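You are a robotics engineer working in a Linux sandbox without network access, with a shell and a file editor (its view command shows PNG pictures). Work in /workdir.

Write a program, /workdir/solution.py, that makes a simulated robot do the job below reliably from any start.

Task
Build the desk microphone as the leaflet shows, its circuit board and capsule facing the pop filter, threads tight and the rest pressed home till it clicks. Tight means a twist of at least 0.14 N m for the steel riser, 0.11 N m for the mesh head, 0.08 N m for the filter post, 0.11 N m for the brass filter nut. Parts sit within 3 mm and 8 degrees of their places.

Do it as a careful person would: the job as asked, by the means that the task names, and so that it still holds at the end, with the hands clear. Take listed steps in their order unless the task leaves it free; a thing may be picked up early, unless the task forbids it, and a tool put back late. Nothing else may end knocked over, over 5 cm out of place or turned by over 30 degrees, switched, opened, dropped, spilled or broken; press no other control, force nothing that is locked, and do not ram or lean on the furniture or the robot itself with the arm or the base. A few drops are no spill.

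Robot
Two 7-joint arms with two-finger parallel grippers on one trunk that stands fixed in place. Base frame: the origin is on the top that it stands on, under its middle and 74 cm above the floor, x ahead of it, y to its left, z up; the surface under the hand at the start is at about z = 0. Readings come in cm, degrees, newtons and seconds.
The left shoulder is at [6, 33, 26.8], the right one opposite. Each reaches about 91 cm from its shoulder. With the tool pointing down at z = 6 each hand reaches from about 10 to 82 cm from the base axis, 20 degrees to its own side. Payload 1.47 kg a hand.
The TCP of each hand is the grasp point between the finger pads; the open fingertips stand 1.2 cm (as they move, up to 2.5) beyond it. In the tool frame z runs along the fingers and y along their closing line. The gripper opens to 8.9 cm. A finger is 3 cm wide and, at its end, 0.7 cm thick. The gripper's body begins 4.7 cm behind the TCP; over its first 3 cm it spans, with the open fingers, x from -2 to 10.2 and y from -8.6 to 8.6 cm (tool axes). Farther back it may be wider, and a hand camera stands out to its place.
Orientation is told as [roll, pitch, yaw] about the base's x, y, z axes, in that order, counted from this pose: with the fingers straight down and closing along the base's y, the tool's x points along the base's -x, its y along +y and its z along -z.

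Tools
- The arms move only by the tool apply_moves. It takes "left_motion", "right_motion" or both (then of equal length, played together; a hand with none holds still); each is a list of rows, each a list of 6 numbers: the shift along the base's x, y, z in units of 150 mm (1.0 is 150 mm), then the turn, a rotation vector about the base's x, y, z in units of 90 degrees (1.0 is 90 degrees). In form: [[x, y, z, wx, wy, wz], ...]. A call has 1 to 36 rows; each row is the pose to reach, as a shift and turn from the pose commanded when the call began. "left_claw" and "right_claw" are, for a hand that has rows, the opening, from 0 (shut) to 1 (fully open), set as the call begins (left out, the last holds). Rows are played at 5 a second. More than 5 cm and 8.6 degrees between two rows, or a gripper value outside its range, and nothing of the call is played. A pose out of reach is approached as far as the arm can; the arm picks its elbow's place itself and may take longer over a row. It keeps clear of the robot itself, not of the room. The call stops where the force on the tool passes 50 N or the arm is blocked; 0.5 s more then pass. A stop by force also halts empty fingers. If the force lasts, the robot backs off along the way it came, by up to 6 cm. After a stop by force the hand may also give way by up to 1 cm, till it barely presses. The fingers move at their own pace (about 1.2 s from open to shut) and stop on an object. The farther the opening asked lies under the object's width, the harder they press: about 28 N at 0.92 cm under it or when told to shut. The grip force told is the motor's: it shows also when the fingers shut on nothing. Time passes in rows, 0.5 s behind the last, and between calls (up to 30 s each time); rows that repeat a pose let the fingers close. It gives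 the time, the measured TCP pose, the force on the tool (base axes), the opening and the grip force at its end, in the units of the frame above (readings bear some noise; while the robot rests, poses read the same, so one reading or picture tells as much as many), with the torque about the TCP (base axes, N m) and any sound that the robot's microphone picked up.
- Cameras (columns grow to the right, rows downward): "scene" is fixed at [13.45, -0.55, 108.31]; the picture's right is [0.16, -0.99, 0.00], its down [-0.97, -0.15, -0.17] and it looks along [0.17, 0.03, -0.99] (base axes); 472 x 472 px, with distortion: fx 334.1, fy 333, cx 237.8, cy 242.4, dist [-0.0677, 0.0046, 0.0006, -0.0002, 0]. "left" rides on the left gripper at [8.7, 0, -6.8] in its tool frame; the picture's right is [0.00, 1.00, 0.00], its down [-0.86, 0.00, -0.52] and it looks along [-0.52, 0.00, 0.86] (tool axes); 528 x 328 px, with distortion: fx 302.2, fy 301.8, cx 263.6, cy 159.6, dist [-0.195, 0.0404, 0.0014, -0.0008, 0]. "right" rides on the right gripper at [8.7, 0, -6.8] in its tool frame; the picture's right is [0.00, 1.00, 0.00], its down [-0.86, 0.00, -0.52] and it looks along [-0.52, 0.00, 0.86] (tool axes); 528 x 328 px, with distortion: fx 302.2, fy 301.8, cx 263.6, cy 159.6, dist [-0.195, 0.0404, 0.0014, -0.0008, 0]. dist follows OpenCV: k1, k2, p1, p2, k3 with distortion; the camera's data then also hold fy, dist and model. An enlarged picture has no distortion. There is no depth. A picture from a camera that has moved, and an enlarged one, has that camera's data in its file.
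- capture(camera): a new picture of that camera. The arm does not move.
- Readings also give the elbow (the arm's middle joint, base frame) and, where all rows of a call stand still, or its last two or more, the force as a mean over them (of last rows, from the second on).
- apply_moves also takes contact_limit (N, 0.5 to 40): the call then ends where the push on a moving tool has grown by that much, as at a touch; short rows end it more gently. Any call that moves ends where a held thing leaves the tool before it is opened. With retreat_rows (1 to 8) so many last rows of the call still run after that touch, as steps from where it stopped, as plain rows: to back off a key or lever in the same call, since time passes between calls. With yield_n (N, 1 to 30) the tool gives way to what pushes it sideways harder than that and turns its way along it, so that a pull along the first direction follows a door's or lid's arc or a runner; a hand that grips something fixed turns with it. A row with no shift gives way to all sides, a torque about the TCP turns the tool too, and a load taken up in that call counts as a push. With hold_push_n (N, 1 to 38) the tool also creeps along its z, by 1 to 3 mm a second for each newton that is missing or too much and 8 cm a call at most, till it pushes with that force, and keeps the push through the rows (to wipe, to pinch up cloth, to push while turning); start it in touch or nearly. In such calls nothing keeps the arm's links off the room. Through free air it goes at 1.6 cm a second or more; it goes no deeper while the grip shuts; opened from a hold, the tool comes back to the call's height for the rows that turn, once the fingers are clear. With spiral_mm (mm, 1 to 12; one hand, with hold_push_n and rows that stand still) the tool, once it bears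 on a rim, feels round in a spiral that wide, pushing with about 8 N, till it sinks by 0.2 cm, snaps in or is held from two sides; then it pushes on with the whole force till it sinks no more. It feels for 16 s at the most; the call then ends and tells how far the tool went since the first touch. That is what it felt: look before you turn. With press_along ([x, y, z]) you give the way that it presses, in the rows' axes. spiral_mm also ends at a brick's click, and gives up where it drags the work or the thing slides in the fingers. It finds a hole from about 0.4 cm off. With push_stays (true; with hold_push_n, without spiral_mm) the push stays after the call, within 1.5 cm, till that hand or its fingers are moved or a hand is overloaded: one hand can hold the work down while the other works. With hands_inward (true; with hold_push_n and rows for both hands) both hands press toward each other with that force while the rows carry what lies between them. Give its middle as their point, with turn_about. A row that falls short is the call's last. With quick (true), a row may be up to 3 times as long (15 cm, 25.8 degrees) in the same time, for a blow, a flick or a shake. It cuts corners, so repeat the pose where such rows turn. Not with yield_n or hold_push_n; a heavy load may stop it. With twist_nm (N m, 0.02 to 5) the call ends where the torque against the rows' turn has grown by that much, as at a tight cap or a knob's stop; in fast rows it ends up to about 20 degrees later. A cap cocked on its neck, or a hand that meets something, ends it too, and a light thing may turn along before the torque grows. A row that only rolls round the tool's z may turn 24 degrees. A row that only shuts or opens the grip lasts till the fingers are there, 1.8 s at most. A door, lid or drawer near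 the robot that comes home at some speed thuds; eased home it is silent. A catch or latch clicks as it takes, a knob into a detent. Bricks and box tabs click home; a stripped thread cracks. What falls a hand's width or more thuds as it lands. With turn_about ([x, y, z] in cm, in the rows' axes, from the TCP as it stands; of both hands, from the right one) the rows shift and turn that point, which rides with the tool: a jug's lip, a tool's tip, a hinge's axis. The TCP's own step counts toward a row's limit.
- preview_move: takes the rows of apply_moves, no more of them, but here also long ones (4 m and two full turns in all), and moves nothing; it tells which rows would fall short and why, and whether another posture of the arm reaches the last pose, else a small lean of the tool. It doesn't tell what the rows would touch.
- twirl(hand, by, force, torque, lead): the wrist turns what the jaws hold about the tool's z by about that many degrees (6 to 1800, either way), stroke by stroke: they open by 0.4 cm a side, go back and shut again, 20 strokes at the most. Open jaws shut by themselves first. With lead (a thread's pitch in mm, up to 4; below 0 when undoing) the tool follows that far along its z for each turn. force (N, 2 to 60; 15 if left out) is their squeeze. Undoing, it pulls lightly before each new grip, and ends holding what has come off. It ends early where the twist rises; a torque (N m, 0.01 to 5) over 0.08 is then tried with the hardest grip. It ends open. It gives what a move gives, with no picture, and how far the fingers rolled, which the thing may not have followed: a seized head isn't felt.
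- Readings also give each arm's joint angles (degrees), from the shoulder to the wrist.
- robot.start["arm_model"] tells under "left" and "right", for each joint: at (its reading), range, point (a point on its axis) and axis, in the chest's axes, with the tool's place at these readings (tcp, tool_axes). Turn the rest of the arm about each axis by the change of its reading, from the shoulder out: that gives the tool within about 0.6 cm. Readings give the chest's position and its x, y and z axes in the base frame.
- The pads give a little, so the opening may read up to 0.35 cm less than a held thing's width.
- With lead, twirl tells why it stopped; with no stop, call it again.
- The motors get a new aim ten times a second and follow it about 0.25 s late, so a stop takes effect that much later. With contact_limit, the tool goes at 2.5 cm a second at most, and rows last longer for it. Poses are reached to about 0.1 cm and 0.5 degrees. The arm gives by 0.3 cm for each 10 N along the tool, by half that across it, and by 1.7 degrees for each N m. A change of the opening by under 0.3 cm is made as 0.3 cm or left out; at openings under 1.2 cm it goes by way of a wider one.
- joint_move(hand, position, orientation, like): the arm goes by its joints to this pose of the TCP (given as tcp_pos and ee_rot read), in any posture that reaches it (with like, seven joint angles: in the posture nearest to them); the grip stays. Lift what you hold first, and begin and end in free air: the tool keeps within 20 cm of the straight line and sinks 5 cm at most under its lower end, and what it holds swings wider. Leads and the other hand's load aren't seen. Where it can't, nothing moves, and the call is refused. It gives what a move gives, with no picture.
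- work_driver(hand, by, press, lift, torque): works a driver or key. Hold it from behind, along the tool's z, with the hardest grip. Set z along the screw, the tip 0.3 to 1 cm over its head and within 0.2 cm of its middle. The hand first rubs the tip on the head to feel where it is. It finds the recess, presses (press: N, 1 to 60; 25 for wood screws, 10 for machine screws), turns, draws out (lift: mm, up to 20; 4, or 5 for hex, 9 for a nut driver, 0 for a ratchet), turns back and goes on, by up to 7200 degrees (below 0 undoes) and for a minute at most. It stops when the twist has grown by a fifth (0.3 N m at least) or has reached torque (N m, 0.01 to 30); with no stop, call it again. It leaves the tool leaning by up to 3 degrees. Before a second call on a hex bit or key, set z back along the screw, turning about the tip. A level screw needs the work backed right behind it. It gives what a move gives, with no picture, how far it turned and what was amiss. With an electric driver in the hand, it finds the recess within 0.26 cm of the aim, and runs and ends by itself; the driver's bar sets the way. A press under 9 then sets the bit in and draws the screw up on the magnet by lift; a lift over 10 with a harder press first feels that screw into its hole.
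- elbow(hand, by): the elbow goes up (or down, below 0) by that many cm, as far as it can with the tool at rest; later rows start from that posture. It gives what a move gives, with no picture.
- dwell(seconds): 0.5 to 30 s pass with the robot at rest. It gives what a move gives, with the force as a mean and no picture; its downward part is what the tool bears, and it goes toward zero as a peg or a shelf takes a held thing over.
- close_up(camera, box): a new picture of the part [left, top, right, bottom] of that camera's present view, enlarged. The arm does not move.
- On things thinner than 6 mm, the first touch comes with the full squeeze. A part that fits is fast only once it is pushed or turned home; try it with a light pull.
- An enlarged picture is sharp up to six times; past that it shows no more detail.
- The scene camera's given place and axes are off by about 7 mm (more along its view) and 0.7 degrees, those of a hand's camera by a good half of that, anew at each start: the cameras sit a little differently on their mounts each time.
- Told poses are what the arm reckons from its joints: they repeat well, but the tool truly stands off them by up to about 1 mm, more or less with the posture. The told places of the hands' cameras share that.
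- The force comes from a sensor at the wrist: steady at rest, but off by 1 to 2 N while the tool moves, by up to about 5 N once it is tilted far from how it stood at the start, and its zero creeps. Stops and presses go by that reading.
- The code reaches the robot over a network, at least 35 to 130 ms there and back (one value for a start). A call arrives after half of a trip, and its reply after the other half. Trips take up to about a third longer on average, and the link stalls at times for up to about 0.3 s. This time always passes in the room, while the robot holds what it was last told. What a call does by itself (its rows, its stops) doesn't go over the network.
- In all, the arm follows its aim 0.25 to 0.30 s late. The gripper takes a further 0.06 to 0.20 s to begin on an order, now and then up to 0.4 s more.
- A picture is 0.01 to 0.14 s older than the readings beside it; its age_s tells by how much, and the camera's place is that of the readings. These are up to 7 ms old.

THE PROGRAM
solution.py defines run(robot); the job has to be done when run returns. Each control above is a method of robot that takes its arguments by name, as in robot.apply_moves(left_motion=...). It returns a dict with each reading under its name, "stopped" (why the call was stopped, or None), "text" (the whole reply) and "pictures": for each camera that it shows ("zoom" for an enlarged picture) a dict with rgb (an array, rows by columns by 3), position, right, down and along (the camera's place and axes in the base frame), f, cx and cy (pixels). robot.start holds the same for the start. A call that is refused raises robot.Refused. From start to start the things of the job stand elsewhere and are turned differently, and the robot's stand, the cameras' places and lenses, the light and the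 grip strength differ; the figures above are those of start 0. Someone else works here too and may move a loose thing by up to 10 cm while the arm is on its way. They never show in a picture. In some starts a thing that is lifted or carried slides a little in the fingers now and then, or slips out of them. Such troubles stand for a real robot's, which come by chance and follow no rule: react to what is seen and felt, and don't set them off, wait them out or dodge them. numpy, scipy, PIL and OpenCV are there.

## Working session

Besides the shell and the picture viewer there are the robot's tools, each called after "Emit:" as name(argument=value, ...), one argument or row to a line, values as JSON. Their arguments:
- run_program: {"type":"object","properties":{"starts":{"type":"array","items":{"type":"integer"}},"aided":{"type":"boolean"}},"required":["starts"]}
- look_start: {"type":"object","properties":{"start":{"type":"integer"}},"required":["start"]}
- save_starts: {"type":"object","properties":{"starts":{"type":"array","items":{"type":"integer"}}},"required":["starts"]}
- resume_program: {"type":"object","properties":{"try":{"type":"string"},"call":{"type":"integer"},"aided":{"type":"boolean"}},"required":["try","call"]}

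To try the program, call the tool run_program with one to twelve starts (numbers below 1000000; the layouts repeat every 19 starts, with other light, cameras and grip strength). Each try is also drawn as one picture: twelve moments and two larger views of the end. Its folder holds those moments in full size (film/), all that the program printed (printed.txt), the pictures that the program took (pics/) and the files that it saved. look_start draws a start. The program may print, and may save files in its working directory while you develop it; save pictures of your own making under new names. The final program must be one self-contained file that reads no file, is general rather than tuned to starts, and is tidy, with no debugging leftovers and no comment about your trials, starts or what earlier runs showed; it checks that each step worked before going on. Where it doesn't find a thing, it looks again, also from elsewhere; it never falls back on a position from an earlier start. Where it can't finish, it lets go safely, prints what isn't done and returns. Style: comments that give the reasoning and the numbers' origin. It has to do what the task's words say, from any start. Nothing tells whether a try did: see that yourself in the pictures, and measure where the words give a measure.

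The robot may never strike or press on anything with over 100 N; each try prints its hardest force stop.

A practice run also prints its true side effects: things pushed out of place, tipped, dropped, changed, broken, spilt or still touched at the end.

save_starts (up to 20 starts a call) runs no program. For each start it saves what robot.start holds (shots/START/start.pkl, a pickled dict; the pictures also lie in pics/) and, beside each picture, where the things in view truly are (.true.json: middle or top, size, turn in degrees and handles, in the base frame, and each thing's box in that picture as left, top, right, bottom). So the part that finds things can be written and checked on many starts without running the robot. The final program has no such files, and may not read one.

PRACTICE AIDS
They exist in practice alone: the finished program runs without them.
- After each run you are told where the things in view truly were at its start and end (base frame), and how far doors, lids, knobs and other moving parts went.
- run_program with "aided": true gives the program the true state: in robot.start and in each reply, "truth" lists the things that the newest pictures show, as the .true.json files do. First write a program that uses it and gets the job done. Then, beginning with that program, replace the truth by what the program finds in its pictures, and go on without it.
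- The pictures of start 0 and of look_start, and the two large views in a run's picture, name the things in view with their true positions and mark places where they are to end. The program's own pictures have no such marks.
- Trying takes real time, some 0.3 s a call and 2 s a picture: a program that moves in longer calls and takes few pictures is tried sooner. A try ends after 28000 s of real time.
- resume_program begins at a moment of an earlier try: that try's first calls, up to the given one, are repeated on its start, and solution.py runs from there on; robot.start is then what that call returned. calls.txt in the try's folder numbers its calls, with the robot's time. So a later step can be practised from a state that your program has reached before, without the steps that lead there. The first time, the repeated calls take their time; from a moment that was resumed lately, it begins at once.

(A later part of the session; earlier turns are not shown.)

```bash
cd /workdir && ls -la . src && wc -l src/* && cat mk2.sh && cat src/a_geom.py src/b_shapes.py
```

```text
.:
total 276
drwxr-xr-x  7 agent agent  4096 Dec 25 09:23 .
drwxr-xr-x 22 root  root   4096 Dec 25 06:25 ..
-rw-r--r--  1 agent agent   293 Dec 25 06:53 cams0.pkl
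-rw-r--r--  1 agent agent  1057 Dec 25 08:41 dev.py
-rw-r--r--  1 agent agent  1404 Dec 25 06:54 dims.pkl
-rw-r--r--  1 agent agent 25119 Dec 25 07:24 exp_base.py
-rw-r--r--  1 agent agent  4782 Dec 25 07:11 exp_common.py
-rw-r--r--  1 agent agent  4440 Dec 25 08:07 exp_common2.py
-rw-r--r--  1 agent agent  1060 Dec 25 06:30 explore1.py
-rw-r--r--  1 agent agent   927 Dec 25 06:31 explore2.py
-rw-r--r--  1 agent agent   624 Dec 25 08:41 f1.py
-rw-r--r--  1 agent agent  3017 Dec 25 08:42 f2.py
-rwxr-xr-x  1 agent agent   219 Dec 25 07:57 lastlog.sh
-rw-r--r--  1 agent agent   212 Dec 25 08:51 layouts.py
-rw-r--r--  1 agent agent  4052 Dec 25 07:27 lib0.py
-rw-r--r--  1 agent agent  2208 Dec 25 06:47 m1.py
-rw-r--r--  1 agent agent  1340 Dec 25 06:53 m2.py
-rw-r--r--  1 agent agent  3283 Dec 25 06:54 m3.py
-rw-r--r--  1 agent agent  1336 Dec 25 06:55 m4.py
-rw-r--r--  1 agent agent  1114 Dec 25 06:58 m5.py
-rw-r--r--  1 agent agent  1460 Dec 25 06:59 m6.py
-rw-r--r--  1 agent agent  1747 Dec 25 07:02 m7.py
-rw-r--r--  1 agent agent  6057 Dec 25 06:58 meas.py
-rwxr-xr-x  1 agent agent   180 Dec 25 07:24 mk.sh
-rwxr-xr-x  1 agent agent   123 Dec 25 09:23 mk2.sh
-rw-r--r--  1 agent agent   805 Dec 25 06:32 mont.py
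drwxr-xr-x  2 agent agent  4096 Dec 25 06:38 pics
-rw-r--r--  1 agent agent  2596 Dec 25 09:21 plansim.py
-rw-r--r--  1 agent agent  1647 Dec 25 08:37 r.py
-rw-r--r--  1 agent agent  2306 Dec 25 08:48 r1.py
drwxr-xr-x 32 agent agent  4096 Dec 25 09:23 runs
-rw-r--r--  1 agent agent  1491 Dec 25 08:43 s1.py
drwxr-xr-x 21 agent agent  4096 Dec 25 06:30 shots
-rw-r--r--  1 agent agent 87936 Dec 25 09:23 solution.py
drwxr-xr-x  2 agent agent  4096 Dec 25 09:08 src
drwxr-xr-x  3 agent agent  4096 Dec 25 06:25 start0
-rw-r--r--  1 agent agent  1589 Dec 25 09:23 x1.py

src:
total 108
drwxr-xr-x 2 agent agent  4096 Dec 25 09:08 .
drwxr-xr-x 7 agent agent  4096 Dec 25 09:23 ..
-rw-r--r-- 1 agent agent  3050 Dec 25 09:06 a_geom.py
-rw-r--r-- 1 agent agent  6692 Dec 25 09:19 b_shapes.py
-rw-r--r-- 1 agent agent  6529 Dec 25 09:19 c_parts.py
-rw-r--r-- 1 agent agent 10526 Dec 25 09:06 d_view.py
-rw-r--r-- 1 agent agent  3942 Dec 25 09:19 e_arm.py
-rw-r--r-- 1 agent agent  7428 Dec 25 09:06 f_find.py
-rw-r--r-- 1 agent agent  2556 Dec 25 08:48 g_lens.py
-rw-r--r-- 1 agent agent  7838 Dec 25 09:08 h_hand.py
-rw-r--r-- 1 agent agent  3937 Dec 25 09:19 i_room.py
-rw-r--r-- 1 agent agent  9906 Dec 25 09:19 j_bench.py
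-rw-r--r-- 1 agent agent 13475 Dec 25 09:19 k_plan.py
-rw-r--r-- 1 agent agent 10468 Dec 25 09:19 l_work.py
  102 src/a_geom.py
  148 src/b_shapes.py
  104 src/c_parts.py
  192 src/d_view.py
   76 src/e_arm.py
  130 src/f_find.py
   47 src/g_lens.py
  148 src/h_hand.py
   86 src/i_room.py
  193 src/j_bench.py
  227 src/k_plan.py
  248 src/l_work.py
 1701 total
#!/bin/sh
# ./mk2.sh [extra files] -> solution.py = src pieces + extras
cd /workdir; cat src/[a-z]_*.py "$@" > solution.py
import copy
from collections import namedtuple

import cv2
import numpy as np
from scipy.ndimage import binary_erosion
from scipy.spatial import cKDTree
from scipy.spatial.transform import Rotation

# ======================================================================================
# Geometry. Lengths are in cm and angles in degrees; a pose is a 4 x 4 matrix.
# ======================================================================================
X, Y, Z = np.eye(3)
TOOL_DOWN = np.diag([-1.0, 1.0, -1.0])      # the tool's axes at [roll, pitch, yaw] = 0


def unit(v):
    v = np.asarray(v, float)
    return v / (np.linalg.norm(v, axis=-1, keepdims=True) + 1e-12)


def wrap(angle, period=360.0):
    return (angle + period / 2) % period - period / 2


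def heading(v):
    return np.degrees(np.arctan2(v[1], v[0]))


def level(angle):
    """The level unit vector with this heading."""
    return np.array([np.cos(np.radians(angle)), np.sin(np.radians(angle)), 0.0])


def rot(axis, angle=1.0):
    """The turn by angle about a unit axis; or by a rotation vector if angle is left out."""
    return cv2.Rodrigues(np.radians(np.asarray(axis, float) * angle))[0]


def rotvec(R):
    return Rotation.from_matrix(R[:3, :3]).as_rotvec(degrees=True)


def angle_between(a, b):
    return np.degrees(np.arccos(np.clip(unit(a) @ unit(b), -1, 1)))


def pose(p=(0, 0, 0), R=None):
    T = np.eye(4)
    T[:3, 3] = p
    if R is not None:
        T[:3, :3] = R
    return T


def inv(T):
    return pose(-T[:3, :3].T @ T[:3, 3], T[:3, :3].T)


def apply(T, points):
    return np.asarray(points, float) @ T[:3, :3].T + T[:3, 3]


def shifted(T, by):
    return pose(T[:3, 3] + by, T[:3, :3])


def turned(T, R, about):
    """The pose T after the turn R about a point."""
    return pose(about + R @ (T[:3, 3] - about), R @ T[:3, :3])


def tool_axes(yaw, pitch=0):
    """The tool's axes with the jaws level. A positive pitch lifts the camera's side."""
    return rot(Z, yaw) @ rot(Y, pitch) @ TOOL_DOWN


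def yaw_of(T):
    return heading(T[:3, 1]) - 90


def way(A, B, step=3.0, swing=7.5, long_way=False):
    """Poses on the straight line from A to B, at most step and swing apart. The turn about the
    vertical is kept apart from the rest, so that level jaws stay level; it may go the long way round."""
    yaw = wrap(yaw_of(B) - yaw_of(A))
    yaw -= 360 * np.sign(yaw) * long_way
    rest, shift = rotvec((rot(Z, yaw) @ A[:3, :3]).T @ B[:3, :3]), B[:3, 3] - A[:3, 3]
    count = int(np.ceil(max(np.linalg.norm(shift) / step, (abs(yaw) + np.linalg.norm(rest)) / swing) - 1e-3))
    return [pose(A[:3, 3] + shift * s, rot(Z, yaw * s) @ A[:3, :3] @ rot(rest * s))
            for s in np.arange(1, count + 1) / max(count, 1)]


def apart(A, B):
    """The shift and the turn between two poses."""
    return np.linalg.norm(A[:3, 3] - B[:3, 3]), np.linalg.norm(rotvec(A[:3, :3] @ B[:3, :3].T))


def align(a, b):
    """The smallest turn that takes direction a to direction b."""
    return rot(unit(np.cross(a, b)), angle_between(a, b))


# ======================================================================================
# Shapes. A part is a list of simple solids; each can tell which edges a camera would
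# see on it, and whether a point lies inside it.
# ======================================================================================
SKIN = 0.025    # a line of sight may graze a solid this deep, so that it doesn't hide its own edges


class Lathe:
    """A solid of revolution about z, given by its outline of (radius, height) corners."""

    def __init__(self, outline, place=None, unseen=()):
        self.outline = np.array(outline, float)
        self.place = pose() if place is None else place
        self.unseen = unseen        # corners that make no clean edge in a picture
        self.low = self.outline[:, 1].min() - 0.1
        cells = np.round((self.outline - [0, self.low]) / SKIN).astype(np.int32)
        cells[cells[:, 0] == 0, 0] = -3
        section = np.zeros(tuple(cells.max(0)[::-1] + 4), np.uint8)
        cv2.fillPoly(section, [cells], 1)
        self.section = cv2.erode(section, np.ones((3, 3), np.uint8)).astype(bool)
        rims = self.corners().reshape(len(self.outline), -1, 3)
        self.pieces = np.concatenate([rims, np.roll(rims, -1, 0)], 1)     # convex, and together the whole
        self.pieces = self.pieces[np.diff(self.outline[:, 1], append=self.outline[0, 1]) > 0]

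    def contains(self, p):
        col = (np.hypot(p[..., 0], p[..., 1]) / SKIN + 0.5).astype(int)
        row = ((p[..., 2] - self.low) / SKIN + 0.5).astype(int)
        return self.section[np.clip(row, 0, len(self.section) - 1),
                            np.minimum(col, self.section.shape[1] - 1)]

    def corners(self, outline=None):
        a = np.linspace(0, 2 * np.pi, 24, endpoint=False)
        return np.vstack([np.c_[r * np.cos(a), r * np.sin(a), 0 * a + z]
                          for r, z in (self.outline if outline is None else outline)])

    def surface(self):
        return self.corners(subdivided(self.outline))

    def edges(self, eye, gap):
        """Points and directions of the rims, and of the flanks' contours as seen from eye."""
        found = []
        for i, (r, z) in enumerate(self.outline):
            if r > 0 and i not in self.unseen:
                a = np.linspace(0, 2 * np.pi, max(20, int(2 * np.pi * r / gap)), endpoint=False)
                found.append((np.c_[r * np.cos(a), r * np.sin(a), 0 * a + z],
                              np.c_[-np.sin(a), np.cos(a), 0 * a]))
            r2, z2 = self.outline[(i + 1) % len(self.outline)]
            if abs(z2 - z) > 0.25 and r > 0 and r2 > 0:
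                c = (r + (r2 - r) / (z2 - z) * (eye[2] - z)) / (np.hypot(eye[0], eye[1]) + 1e-9)
                for side in (-1, 1) if abs(c) < 1 else ():
                    out = level(heading(eye) + side * np.degrees(np.arccos(c)))
                    found.append(line_points(out * r + Z * z, out * r2 + Z * z2, gap))
        return found


class Prism:
    """A convex outline (anticlockwise) drawn out along z from low to high."""

    def __init__(self, outline, low, high, place=None):
        self.outline, self.low, self.high = np.array(outline, float), low, high
        self.place = pose() if place is None else place
        self.along = unit(np.roll(self.outline, -1, 0) - self.outline)
        self.normals = self.along[:, ::-1] * [1, -1]
        self.reach = (self.normals * self.outline).sum(1) - SKIN
        self.pieces = self.corners()[None]

    def contains(self, p):
        inside = (p[..., 2] > self.low + SKIN) & (p[..., 2] < self.high - SKIN)
        inside[inside] = (p[inside][:, :2] @ self.normals.T < self.reach).all(1)
        return inside

    def corners(self):
        return np.array([[*c, z] for c in self.outline for z in (self.low, self.high)])

    def surface(self):
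        return np.array([[*c, z] for c in subdivided(self.outline) for z in subdivided([self.low, self.high])])

    def edges(self, eye, gap):
        found = []
        for i, a in enumerate(self.outline):
            b = self.outline[(i + 1) % len(self.outline)]
            found += [line_points([*a, z], [*b, z], gap) for z in (self.low, self.high)]
            if self.along[i] @ self.along[i - 1] < 0.5:
                found.append(line_points([*a, self.low], [*a, self.high], gap))
        return found


def subdivided(outline):
    """A closed outline with a point at least every 0.3 cm."""
    return np.concatenate([np.linspace(a, b, int(np.linalg.norm(b - a) / 0.3) + 1, endpoint=False)
                           for a, b in zip(np.array(outline), np.roll(outline, -1, 0))])


def line_points(a, b, gap):
    a, b = np.array(a, float), np.array(b, float)
    n = max(1, int(np.linalg.norm(b - a) / gap))
    return a + np.outer((np.arange(n) + 0.5) / n, b - a), np.tile(unit(b - a), (n, 1))


def box(x, y, z, place=None):
    return Prism([(x[0], y[0]), (x[1], y[0]), (x[1], y[1]), (x[0], y[1])], *z, place)


def rounded(circles):
    """The outline that a band takes round these (x, y, radius) circles."""
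    a = np.linspace(0, 2 * np.pi, 48, endpoint=False)
    points = np.vstack([np.c_[x + r * np.cos(a), y + r * np.sin(a)] for x, y, r in circles])
    return cv2.convexHull(points.astype(np.float32))[:, 0].astype(float)


def placed(solids, T):
    """The solids of a part at the pose T, as (solid, pose) pairs."""
    return [(s, T @ s.place) for s in solids]


def moved(solids, T):
    """Copies of the solids that stand at the pose T."""
    copies = [copy.copy(solid) for solid in solids]
    for solid in copies:
        solid.place = T @ solid.place
    return copies


def hidden(points, eye, bodies, depth=9.0):
    """Which points have one of the bodies between them and the eye (within depth of them)."""
    steps = np.r_[np.arange(0.07, 1.0, 0.07), np.arange(1.0, depth, 0.15)]
    sight = unit(eye - points)
    out = np.zeros(len(points), bool)
    for solid, T in bodies:
        open_ = np.flatnonzero(~out)
        start, way = apply(inv(T), points[open_]), sight[open_] @ T[:3, :3]
        out[open_] = solid.contains(start[:, None] + way[:, None] * steps[:, None]).any(1)
    return out


def visible_edges(solids, T, eye, gap, others=()):
    """Points and directions of the edges that are seen from eye on a part at the pose T."""
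    points, ways = [], []
    bodies = placed(solids, T)
    for solid, S in bodies:
        for p, d in solid.edges(apply(inv(S), eye), gap):
            points.append(apply(S, p))
            ways.append(d @ S[:3, :3].T)
    points, ways = np.vstack(points), np.vstack(ways)
    seen = ~hidden(points, eye, bodies + list(others))
    return points[seen], ways[seen]
```

```bash
cd /workdir && cat src/c_parts.py src/d_view.py src/e_arm.py
```

```text
# ======================================================================================
# The kit. All sizes were measured in enlarged pictures of the parts. A part's z is its
# axis as built in, and its origin is the middle of its underside.
# ======================================================================================
POST_XY = (7.8, 5.62)       # the small stud, from the big one, in the foot's axes
FACING_X = rot(Y, 90)       # lays a disc's axis along x

SOLIDS = {
    'foot': [Prism(rounded([(-3.5, -2.8, 2.7), (7.5, -3.0, 2.5), (8.0, 5.5, 2.0), (-3.1, 2.8, 3.1)]),
                   0.35, 1.4),
             Lathe([(0, 1.4), (0.5, 1.5), (0.5, 2.6), (0.4, 2.7), (0, 2.7)], unseen=(1, 2)),
             Lathe([(0, 1.4), (0.3, 1.5), (0.3, 2.32), (0.23, 2.4), (0, 2.4)], pose([*POST_XY, 0]),
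                   unseen=(1, 2))],
    'riser': [Lathe([(0.6, 0), (1.1, 0), (1.1, 4), (0.6, 4), (0.6, 4.85), (0.45, 5), (0, 5), (0, 1.3),
                     (0.5, 1.3), (0.5, 0.1)], unseen=(8, 9))],
    'mount': [Lathe([(0, 0), (2.89, 0), (2.89, 1.48), (2.6, 1.48), (2.3, 1.0), (2.3, 2.49), (1.98, 2.49),
                     (1.98, 1.6), (0, 1.6)], unseen=(4,))],
    'frame': [Lathe([(0, 0), (1.8, 0), (1.95, 0.15), (1.95, 2), (1.7, 2), (1.7, 2.35), (1.57, 2.5), (0, 2.5)]),
              box((-0.4, 0.4), (1.1, 1.58), (2.5, 6.6)), box((-0.4, 0.4), (-1.58, -1.1), (2.5, 6.6))],
    'board': [box((-0.08, 0.08), (-1.3, 1.3), (0, 4)), box((-0.79, 0.79), (-0.79, 0.79), (0, 0.7)),
              box((-0.34, 0.34), (-0.59, 0.59), (2.35, 3.7))],
    'sleeve': [Lathe([(1.73, 0), (2.04, 0), (2.04, 5), (1.73, 5)])],
    'deck': [Lathe([(0, 0), (1.7, 0), (1.7, 0.4), (2, 0.4), (2, 0.7), (1.65, 0.7), (1.65, 1.83), (1.5, 2),
                    (0.3, 2), (0.3, 2.7), (0.22, 2.8), (0, 2.8)], unseen=(2, 8, 9))],
    'capsule': [Lathe([(0.39, 0), (0.9, 0), (0.9, 0.91), (0, 0.91), (0, 0.8), (0.31, 0.8), (0.31, 0.1)],
                      unseen=(5, 6)),
                Lathe([(0, -0.46), (1.28, -0.46), (1.37, -0.37), (1.37, 0.37), (1.28, 0.46), (0, 0.46)],
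                      pose([0, 0, 2.45], FACING_X))],
    'ring': [Lathe([(1.69, 0), (2.1, 0), (2.1, 0.6), (1.69, 0.6)])],
    'head': [Lathe([(1.72, 0), (2.03, 0), (2.03, 0.91), (2.03, 4.79), (1.93, 5.19), (1.34, 5.5), (0, 5.5),
                    (0, 5.1), (1.72, 4.9)], unseen=(8,))],
    'post': [Lathe([(0, 0), (1.38, 0), (1.38, 1.05), (0.65, 1.05), (0.65, 12.15), (0.25, 12.15), (0.25, 14.33),
                    (0.18, 14.4), (0, 14.4)], unseen=(6,))],
    'filter': [box((-1.09, 1.09), (-7.8, 1.1), (0, 1)),
               Lathe([(0, -0.05), (2.8, -0.05), (2.8, -0.3), (3.33, -0.3), (3.33, 0.3), (2.8, 0.3), (2.8, 0.05),
                      (0, 0.05)], pose([0, -5.62, 4.38], FACING_X)),
               Lathe([(0.3, 0.9), (0.31, 0.9), (0.31, 1)], unseen=(0, 1))],
    'nut': [Lathe([(0.27, 0), (0.8, 0), (0.8, 0.37), (1.04, 0.37), (1.04, 1.4), (0.27, 1.4)], unseen=(2,))],
}
ORDER = list(SOLIDS)        # as the leaflet's steps 1 to 13

# Parts that aren't round, with the turns about their own z in which they can lie.
ROLLS = {'foot': (), 'frame': range(0, 180, 30), 'board': (0, 90), 'capsule': (0,), 'filter': (0, 180)}
PERIOD = {'frame': 180, 'board': 180, 'capsule': 180}       # these look the same after half a turn
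SPIN = 10                                                   # round parts are tried in turns this far apart
EITHER_END = ('sleeve', 'ring')                             # plain tubes: either end may be up

# A coloured part's hue (see Colours), and the least share of its outline that shows it.
HUES = {'mount': ('red', 0.01), 'board': ('green', 0.15), 'sleeve': ('blue', 0.15), 'deck': ('orange', 0.2),
        'capsule': ('yellow', 0.03), 'ring': ('red', 0.12), 'nut': ('yellow', 0.1)}


class Part:
    """A part of the kit: its shape, the ways in which it can rest, and where it was last seen."""

    def __init__(self, name):
        self.name, self.solids = name, SOLIDS[name]
        self.T = None           # its pose; None while it is missing
        self.merit = 0.0        # how well a picture showed it there
        self.last_seen = None   # where to begin looking for it
        self.corners = np.vstack([apply(s.place, s.corners()) for s in self.solids])
        low, high = self.corners.min(0), self.corners.max(0)
        self.middle, self.size, self.height = (low + high) / 2, np.linalg.norm(high - low), high[2]
        grid = np.mgrid[tuple(slice(a + 0.01, b, 0.12) for a, b in zip(low, high))].reshape(3, -1).T
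        filled = grid[np.any([s.contains(apply(inv(s.place), grid)) for s in self.solids], 0)]
        self.balance = filled.mean(0)
        self.points = np.vstack([apply(s.place, s.surface()) for s in self.solids] + [filled])
        # One of them in each 0.5 cm cube stands for it when the hand's room is checked.
        self.cloud = self.points[np.unique(np.floor(self.points / 0.5), axis=0, return_index=True)[1]]
        self.rests = [np.eye(3)] + [R for roll in ROLLS.get(name, (0,)) for R in self.rests_at(roll)]

    def rests_at(self, roll):
        """It can rest on each side of its convex outline that has its balance point above it."""
        turn = rot(Z, roll)
        hull = cv2.convexHull((self.corners @ turn.T)[:, ::2].astype(np.float32))[:, 0]
        balance = (turn @ self.balance)[::2]
        for a, b in zip(hull, np.roll(hull, -1, 0)):
            along = unit(b - a)
            tilt = np.degrees(np.arctan2(along[1], along[0])) % 360
            rise = abs((balance - a) @ (along[::-1] * [1, -1]))
            steady = min((balance - a) @ along, (b - balance) @ along) > 0.17 * rise    # stands a 10 degree tip
            if steady and 5 < tilt < (170 if self.name in EITHER_END else 180.5) and (tilt < 179 or roll == 0):
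                yield rot(Y, tilt) @ turn

    def resting(self, R, at):
        """Its pose when it rests, turned by R, with its middle above the point at."""
        p = at - R @ self.middle
        return pose([p[0], p[1], at[2] - (self.corners @ R[2]).min()], R)

    def centre(self, T=None):
        return apply(self.T if T is None else T, self.middle)

    def tilt(self):
        return angle_between(self.T[:3, 2], Z)

    def spins(self):
        """The turns about its own axis that leave it as it was."""
        step = PERIOD.get(self.name, 360 if self.name in ROLLS else SPIN)
        return [pose(R=rot(Z, angle)) for angle in range(0, 360, step)]

    def lose(self):
        self.last_seen, self.T = self.centre(), None


# ======================================================================================
# Pictures, and fitting a known shape to the edges in them.
# ======================================================================================
WIDTH, HEIGHT = 528, 328    # px, of every picture from a hand's camera


class View:
    """A picture with the pose of its camera (x to the right, y down, z along the view)."""

    def __init__(self, picture, camera):
        self.rgb = picture['rgb']
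        self.camera, self.eye = camera, camera[:3, 3]
        self.focal = np.array([picture['f'], picture.get('fy', picture['f'])], float)
        self.centre = np.array([picture['cx'], picture['cy']], float)
        self.dist = np.array(picture.get('dist', np.zeros(5)), float)
        # The root evens out the grain, so that an edge counts alike in light and shade.
        self.tone = np.sqrt(cv2.GaussianBlur(self.rgb.astype(np.float32), (0, 0), 1.0) + 4)
        self.blocked = np.zeros((HEIGHT, WIDTH), bool)      # where the hand hides the room
        self.fields = {}

    def project(self, points):
        q = (np.asarray(points, float) - self.eye) @ self.camera[:3, :3]
        xy = q[..., :2] / np.maximum(q[..., 2:], 0.5)
        if self.dist.any():
            k1, k2, p1, p2, _ = self.dist
            x, y = xy[..., 0], xy[..., 1]
            r2 = np.minimum(x * x + y * y, 2.0)     # the lens model ends just outside the picture
            grow = 1 + k1 * r2 + k2 * r2 * r2 + 2 * p1 * y + 2 * p2 * x
            xy = np.stack([x * grow + p2 * r2, y * grow + p1 * r2], -1)
        return xy * self.focal + self.centre

    def at_height(self, pixel, z):
        """The point at height z that this pixel shows."""
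        flat = ((np.asarray(pixel, float) - self.centre) / self.focal).reshape(1, 1, 2)
        ray = self.camera[:3, :3] @ [*cv2.undistortPoints(flat, np.eye(3), self.dist).ravel(), 1]
        return self.eye + ray * (z - self.eye[2]) / min(ray[2], -0.05)

    def scale(self, point):
        """Pixels per cm at that point."""
        return self.focal[0] / max((point - self.eye) @ self.camera[:3, 2], 1.0)

    def shows(self, pixels, margin=3):
        """Which pixels lie in the picture, and not behind the hand."""
        inside = ((pixels >= margin) & (pixels < [WIDTH - 1 - margin, HEIGHT - 1 - margin])).all(-1)
        at = np.clip(pixels + 0.5, 0, [WIDTH - 1, HEIGHT - 1]).astype(int)
        return inside & ~self.blocked[at[..., 1], at[..., 0]]

    def outline(self, solids, T):
        """The convex patches that a shape at the pose T covers in the picture."""
        patches = []
        for solid, S in placed(solids, T):
            pieces = apply(S, solid.pieces)
            patches += list(self.project(pieces[((pieces - self.eye) @ self.camera[:3, 2]).min(1) > 0.5]))
        return patches

    def cover(self, solids, T, grow=0):
        mask = paint(self.outline(solids, T), (HEIGHT, WIDTH))
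        return (cv2.dilate(mask, disc(grow)) if grow else mask) > 0

    def normals(self, points, ways):
        """The pixels of edge points, and the directions across their edges."""
        pixels = self.project(points)
        return pixels, unit(self.project(points + 0.01 * ways) - pixels)[:, ::-1] * [1, -1]

    def nearest_edges(self, pixels, across, reach):
        """For each point: how far across its edge the best edge of the picture lies, and how clear it is."""
        steps = np.arange(-reach - 1, reach + 1.01, 0.5)
        lines = pixels[:, None] + across[:, None] * steps[:, None]
        profile = 0
        for aside in (-2, 0, 2):    # the mean along the edge calms the grain
            at = (lines + aside * (across[:, ::-1] * [1, -1])[:, None]).astype(np.float32)
            profile = profile + cv2.remap(self.tone, at, None, cv2.INTER_LINEAR, None, cv2.BORDER_REPLICATE) / 3
        slope = np.linalg.norm(profile[:, 2:] - profile[:, :-2], axis=2)
        before, here, after, steps = slope[:, :-2], slope[:, 1:-1], slope[:, 2:], steps[2:-2]
        merit = (here >= before) * (here >= after) * here / (here + FAINT) * np.exp(-(steps / reach) ** 2)
        best = np.arange(len(merit)), merit.argmax(1)
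        a, b, c = before[best], here[best], after[best]
        offset = steps[best[1]] + 0.5 * np.clip(0.5 * (a - c) / (a - 2 * b + c - 1e-9), -1, 1)
        return offset, b * b / (b * b + FAINT ** 2) * (merit[best] > 0)

    def edge_field(self, blur):
        """The edges' directions as complex numbers of twice their angle, up to 1 long. Texture and
        grain point all ways and so cancel out; an edge counts the same whichever side is the brighter."""
        if blur not in self.fields:
            soft = cv2.GaussianBlur(self.tone, (0, 0), 0.8)
            du, dv = cv2.Sobel(soft, -1, 1, 0) / 8, cv2.Sobel(soft, -1, 0, 1) / 8
            field = np.dstack([(du * du - dv * dv).sum(2), 2 * (du * dv).sum(2)])
            field /= (du * du + dv * dv).sum(2)[..., None] + (0.6 * FAINT) ** 2
            crest = cv2.Canny((du * 1000).astype(np.int16), (dv * 1000).astype(np.int16), 30, 50, L2gradient=True)
            field[self.blocked | (crest == 0)] = 0
            field = cv2.GaussianBlur(field, (0, 0), blur) * np.float32(2.3 * blur)     # 1 again on a clean edge
            field /= np.maximum(np.linalg.norm(field, axis=2, keepdims=True), 1)
            field = cv2.copyMakeBorder(field, 1, 1, 1, 1, cv2.BORDER_CONSTANT, value=0)
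            self.fields[blur] = field.view(np.complex64)[..., 0]
        return self.fields[blur]

    def support(self, pixels, across, blur):
        """How well the picture bears out an edge at each of these points, from -1 to 1."""
        u, v = np.moveaxis(np.clip(pixels + 1.5, 0, [WIDTH + 1, HEIGHT + 1]).astype(np.int16), -1, 0)
        return (self.edge_field(blur)[v, u] * (across[..., 0] - 1j * across[..., 1]).astype(np.complex64) ** 2).real


FAINT = 0.25    # a slope of View.tone per pixel, some three times that of the grain


def disc(radius):
    return cv2.getStructuringElement(cv2.MORPH_ELLIPSE, (2 * int(radius) + 1,) * 2)


def paint(patches, shape):
    mask = np.zeros(shape, np.uint8)
    for patch in patches:
        corners = np.clip(patch * 8, -2e5, 2e5).astype(np.int32)
        cv2.fillConvexPoly(mask, cv2.convexHull(corners), 1, cv2.LINE_8, 3)
    return mask


def freedom(shifts=(), turns=(), shift=0.01, turn=0.1):
    """How unsure a pose is, as a covariance: by shift (cm) and turn (degrees) in all ways,
    and more along or about the given vectors, whose lengths tell by how much."""
    C = np.diag([shift ** 2] * 3 + [turn ** 2] * 3)
    for v in shifts:
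        C[:3, :3] += np.outer(v, v)
    for v in turns:
        C[3:, 3:] += np.outer(v, v)
    return C


def settle(sight, T, plane, reach, axis=Z, swing=0):
    """The pose near T at which a shape's edges are best borne out by one picture. All shifts within
    reach along the plane's two vectors are tried, with all turns within swing about the axis."""
    view, edges = sight
    points, ways = edges(T)
    seen = np.flatnonzero(view.shows(view.project(points), -20))
    if len(seen) < 8:
        return T
    seen = seen[::max(1, len(seen) // 120)]
    points, ways, middle = points[seen], ways[seen], points[seen].mean(0)
    step = max(2.0 / view.scale(middle), reach / 10)
    line = np.arange(-int(reach / step), int(reach / step) + 1) * step
    grid = np.stack(np.meshgrid(line, line), -1).reshape(-1, 2)
    grid = grid[np.hypot(*grid.T) <= reach + step / 2]
    shifts = (view.project(middle + grid @ np.array(plane)) - view.project(middle)).astype(np.float32)
    count = int(np.radians(swing) * np.linalg.norm(points - middle, axis=1).max() / (1.5 * step))
    best = -np.inf, T
    for angle in np.linspace(-swing, swing, 2 * count + 1) if count else [0]:
        R = rot(axis, angle)
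        pixels, across = view.normals(middle + (points - middle) @ R.T, ways @ R.T)
        merit = view.support(pixels.astype(np.float32) + shifts[:, None], across, 1.8).mean(1)
        merit -= 0.03 * ((grid ** 2).sum(1) / reach ** 2 + (angle / max(swing, 1)) ** 2)    # of equals, the nearest
        if merit.max() > best[0]:
            best = merit.max(), shifted(turned(T, R, middle), grid[merit.argmax()] @ np.array(plane))
    return best[1]


def fit_edges(sights, T, unsure, reach=0.15):
    """Moves the pose T so that a shape's edges fall on those in the pictures.

    sights: (view, edges) pairs, where edges(T) gives the points and directions to be seen.
    reach: how far off (cm) the edges may be at first. Returns the pose, and how well the
    pictures bear out its edges (0 for a wrong pose, 0.5 to 1 for a right one).
    """
    stiffness, moved, support = np.linalg.inv(unsure), np.zeros(6), []
    for k, reach in enumerate(np.minimum(reach, [1, 0.12, 0.08, 0.06, 0.04, 0.04])):
        if k % 3 == 0:
            drawn, drawn_at = [edges(T) for _, edges in sights], inv(T)
        rows, misses, weights, support = [], [], [], []
        for (view, _), (points, ways) in zip(sights, drawn):
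            points, ways = apply(T @ drawn_at, points), ways @ (T @ drawn_at)[:3, :3].T
            seen = view.shows(view.project(points))
            if seen.sum() < 8:
                continue
            points, (pixels, across) = points[seen], view.normals(points[seen], ways[seen])
            scale = view.scale(points.mean(0))
            near = max(reach * scale, 2.0)
            offset, clear = view.nearest_edges(pixels, across, near)
            clear *= np.clip(view.support(pixels + across * offset[:, None], across, 1.0), 0, 1)
            support.append(view.support(pixels, across, 1.0))
            pull = np.stack([((view.project(points + 0.01 * e) - pixels) * across).sum(1) for e in np.eye(3)], 1) * 100
            rows.append(np.c_[pull, np.radians(np.cross(points - T[:3, 3], pull))] / scale)
            misses.append(offset / scale)
            # The errors of a picture's points go together; they count as 20 readings of 0.02 cm each.
            weights.append(clear / (1 + (offset / (0.4 * near)) ** 2) * 20 / len(points) / max(0.02, reach / 3) ** 2)
        if not rows:
            return T, 0.0
        J, miss, weight = np.vstack(rows), np.concatenate(misses), np.concatenate(weights)
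        step = np.linalg.solve(J.T @ (J * weight[:, None]) + stiffness, J.T @ (weight * miss) - stiffness @ moved)
        moved += step
        T = pose(T[:3, 3] + step[:3], rot(step[3:]) @ T[:3, :3])
    return T, float(np.concatenate(support).mean())


# ======================================================================================
# The arms: kinematics from the robot's own model, and the hand's outline.
# ======================================================================================
FULL_OPENING = 8.9
JOINT_MARGIN = 6.0      # degrees: the robot's choice of posture differs from Chain's by about 2


def tip_reach(opening):
    """How far the fingertips stand beyond the TCP (found by touching the bench with them)."""
    return float(np.interp(opening, [0, 1, 2, 3, 4, 5, 7, 8.9], [2.42, 2.46, 2.49, 2.47, 2.38, 2.26, 1.82, 1.17]))


def hand_shape(opening, load=None):
    """The hand and what it holds, as (pose, boxes) pairs. Boxes are alike on both sides of y, and are rows of
    low corner, high corner and rounding. The sizes were felt out by touching the bench with the hand."""
    tip, half = tip_reach(opening), opening / 2
    boxes = [[-1.55, half, tip - 4.0, 1.55, half + 0.6, tip, 0],            # fingertip
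             [-1.5, half, tip - 5.0, 1.5, half + 1.4, tip - 0.95, 0],       # finger
             [-1.7, half, tip - 7.0, 1.7, half + 2.4, tip - 3.9, 0],        # linkage
             [-1.7, half, tip - 8.0, 1.7, half + 4.0, tip - 5.5, 0],
             [-1.7, 0, -9.0, 1.7, min(half + 5.2, 8.6), -4.2, 0],           # knuckle
             [-2.0, 0, -8.0, 2.0, 5.3, -4.7, 0],                            # body
             [-1.75, 0, -15.0, 1.75, 3.3, -8.0, 2.0],
             [-5.55, 0, -15.0, 0, 1.65, -8.4, 0],                           # cable guard
             [3.0, 0, -10.0, 9.8, 1.0, -7.8, 1.6],                          # camera
             [0, 0, -27.0, 0, 0, -15.0, 4.2]]                               # wrist
    shape = [(pose(), np.array(boxes))]
    if load:
        half = load.part.corners.max(0) - load.part.middle
        shape.append((load.G @ pose(load.part.middle), np.array([[*(-half * [1, 0, 1]), *half, 0]])))
    return shape


class Chain:
    """One arm's kinematics."""

    def __init__(self, model, chest):
        self.at = np.array(model['at'], float)
        self.limits = np.array(model['range'], float)
        self.points = apply(chest, model['point'])
        self.axes = unit(np.array(model['axis']) @ chest[:3, :3].T)
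        self.tool = chest @ pose(model['tcp'], Rotation.from_matrix(np.array(model['tool_axes']).T).as_matrix())
        self.shoulder = self.points[1]

    def forward(self, q):
        """The joints' points and axes, and the tool's pose, at the joint angles q."""
        R, t = np.eye(3), np.zeros(3)
        points, axes = np.empty((7, 3)), np.empty((7, 3))
        for i in range(7):
            points[i], axes[i] = R @ self.points[i] + t, R @ self.axes[i]
            R = R @ rot(self.axes[i], q[i] - self.at[i])
            t = points[i] - R @ self.points[i]
        return points, axes, pose(t, R) @ self.tool

    def solve(self, goal, q, upright=0.0, steps=30):
        """Joint angles near q that reach the goal, or None. upright pulls the elbow upward."""
        q = np.array(q, float)
        lever = 20.0    # cm: weighs a turn against a shift
        for _ in range(steps):
            points, axes, T = self.forward(q)
            turn = np.radians(rotvec(goal[:3, :3] @ T[:3, :3].T))
            miss = np.r_[goal[:3, 3] - T[:3, 3], lever * turn]
            J = np.vstack([np.cross(axes, T[:3, 3] - points).T, lever * axes.T])
            solver = J.T @ np.linalg.inv(J @ J.T + np.eye(6))
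            wish = np.zeros(7)
            wish[2] = -np.radians(q[2]) * upright
            step = np.degrees(solver @ miss + wish - solver @ (J @ wish))
            if np.linalg.norm(miss) < 0.05 and np.abs(step).max() < 1:
                return q
            q = q + step * min(1.0, 25 / np.abs(step).max())
        return q if np.linalg.norm(miss) < 0.3 else None

    def margin(self, q):
        return min((q - self.limits[:, 0]).min(), (self.limits[:, 1] - q).min())
```

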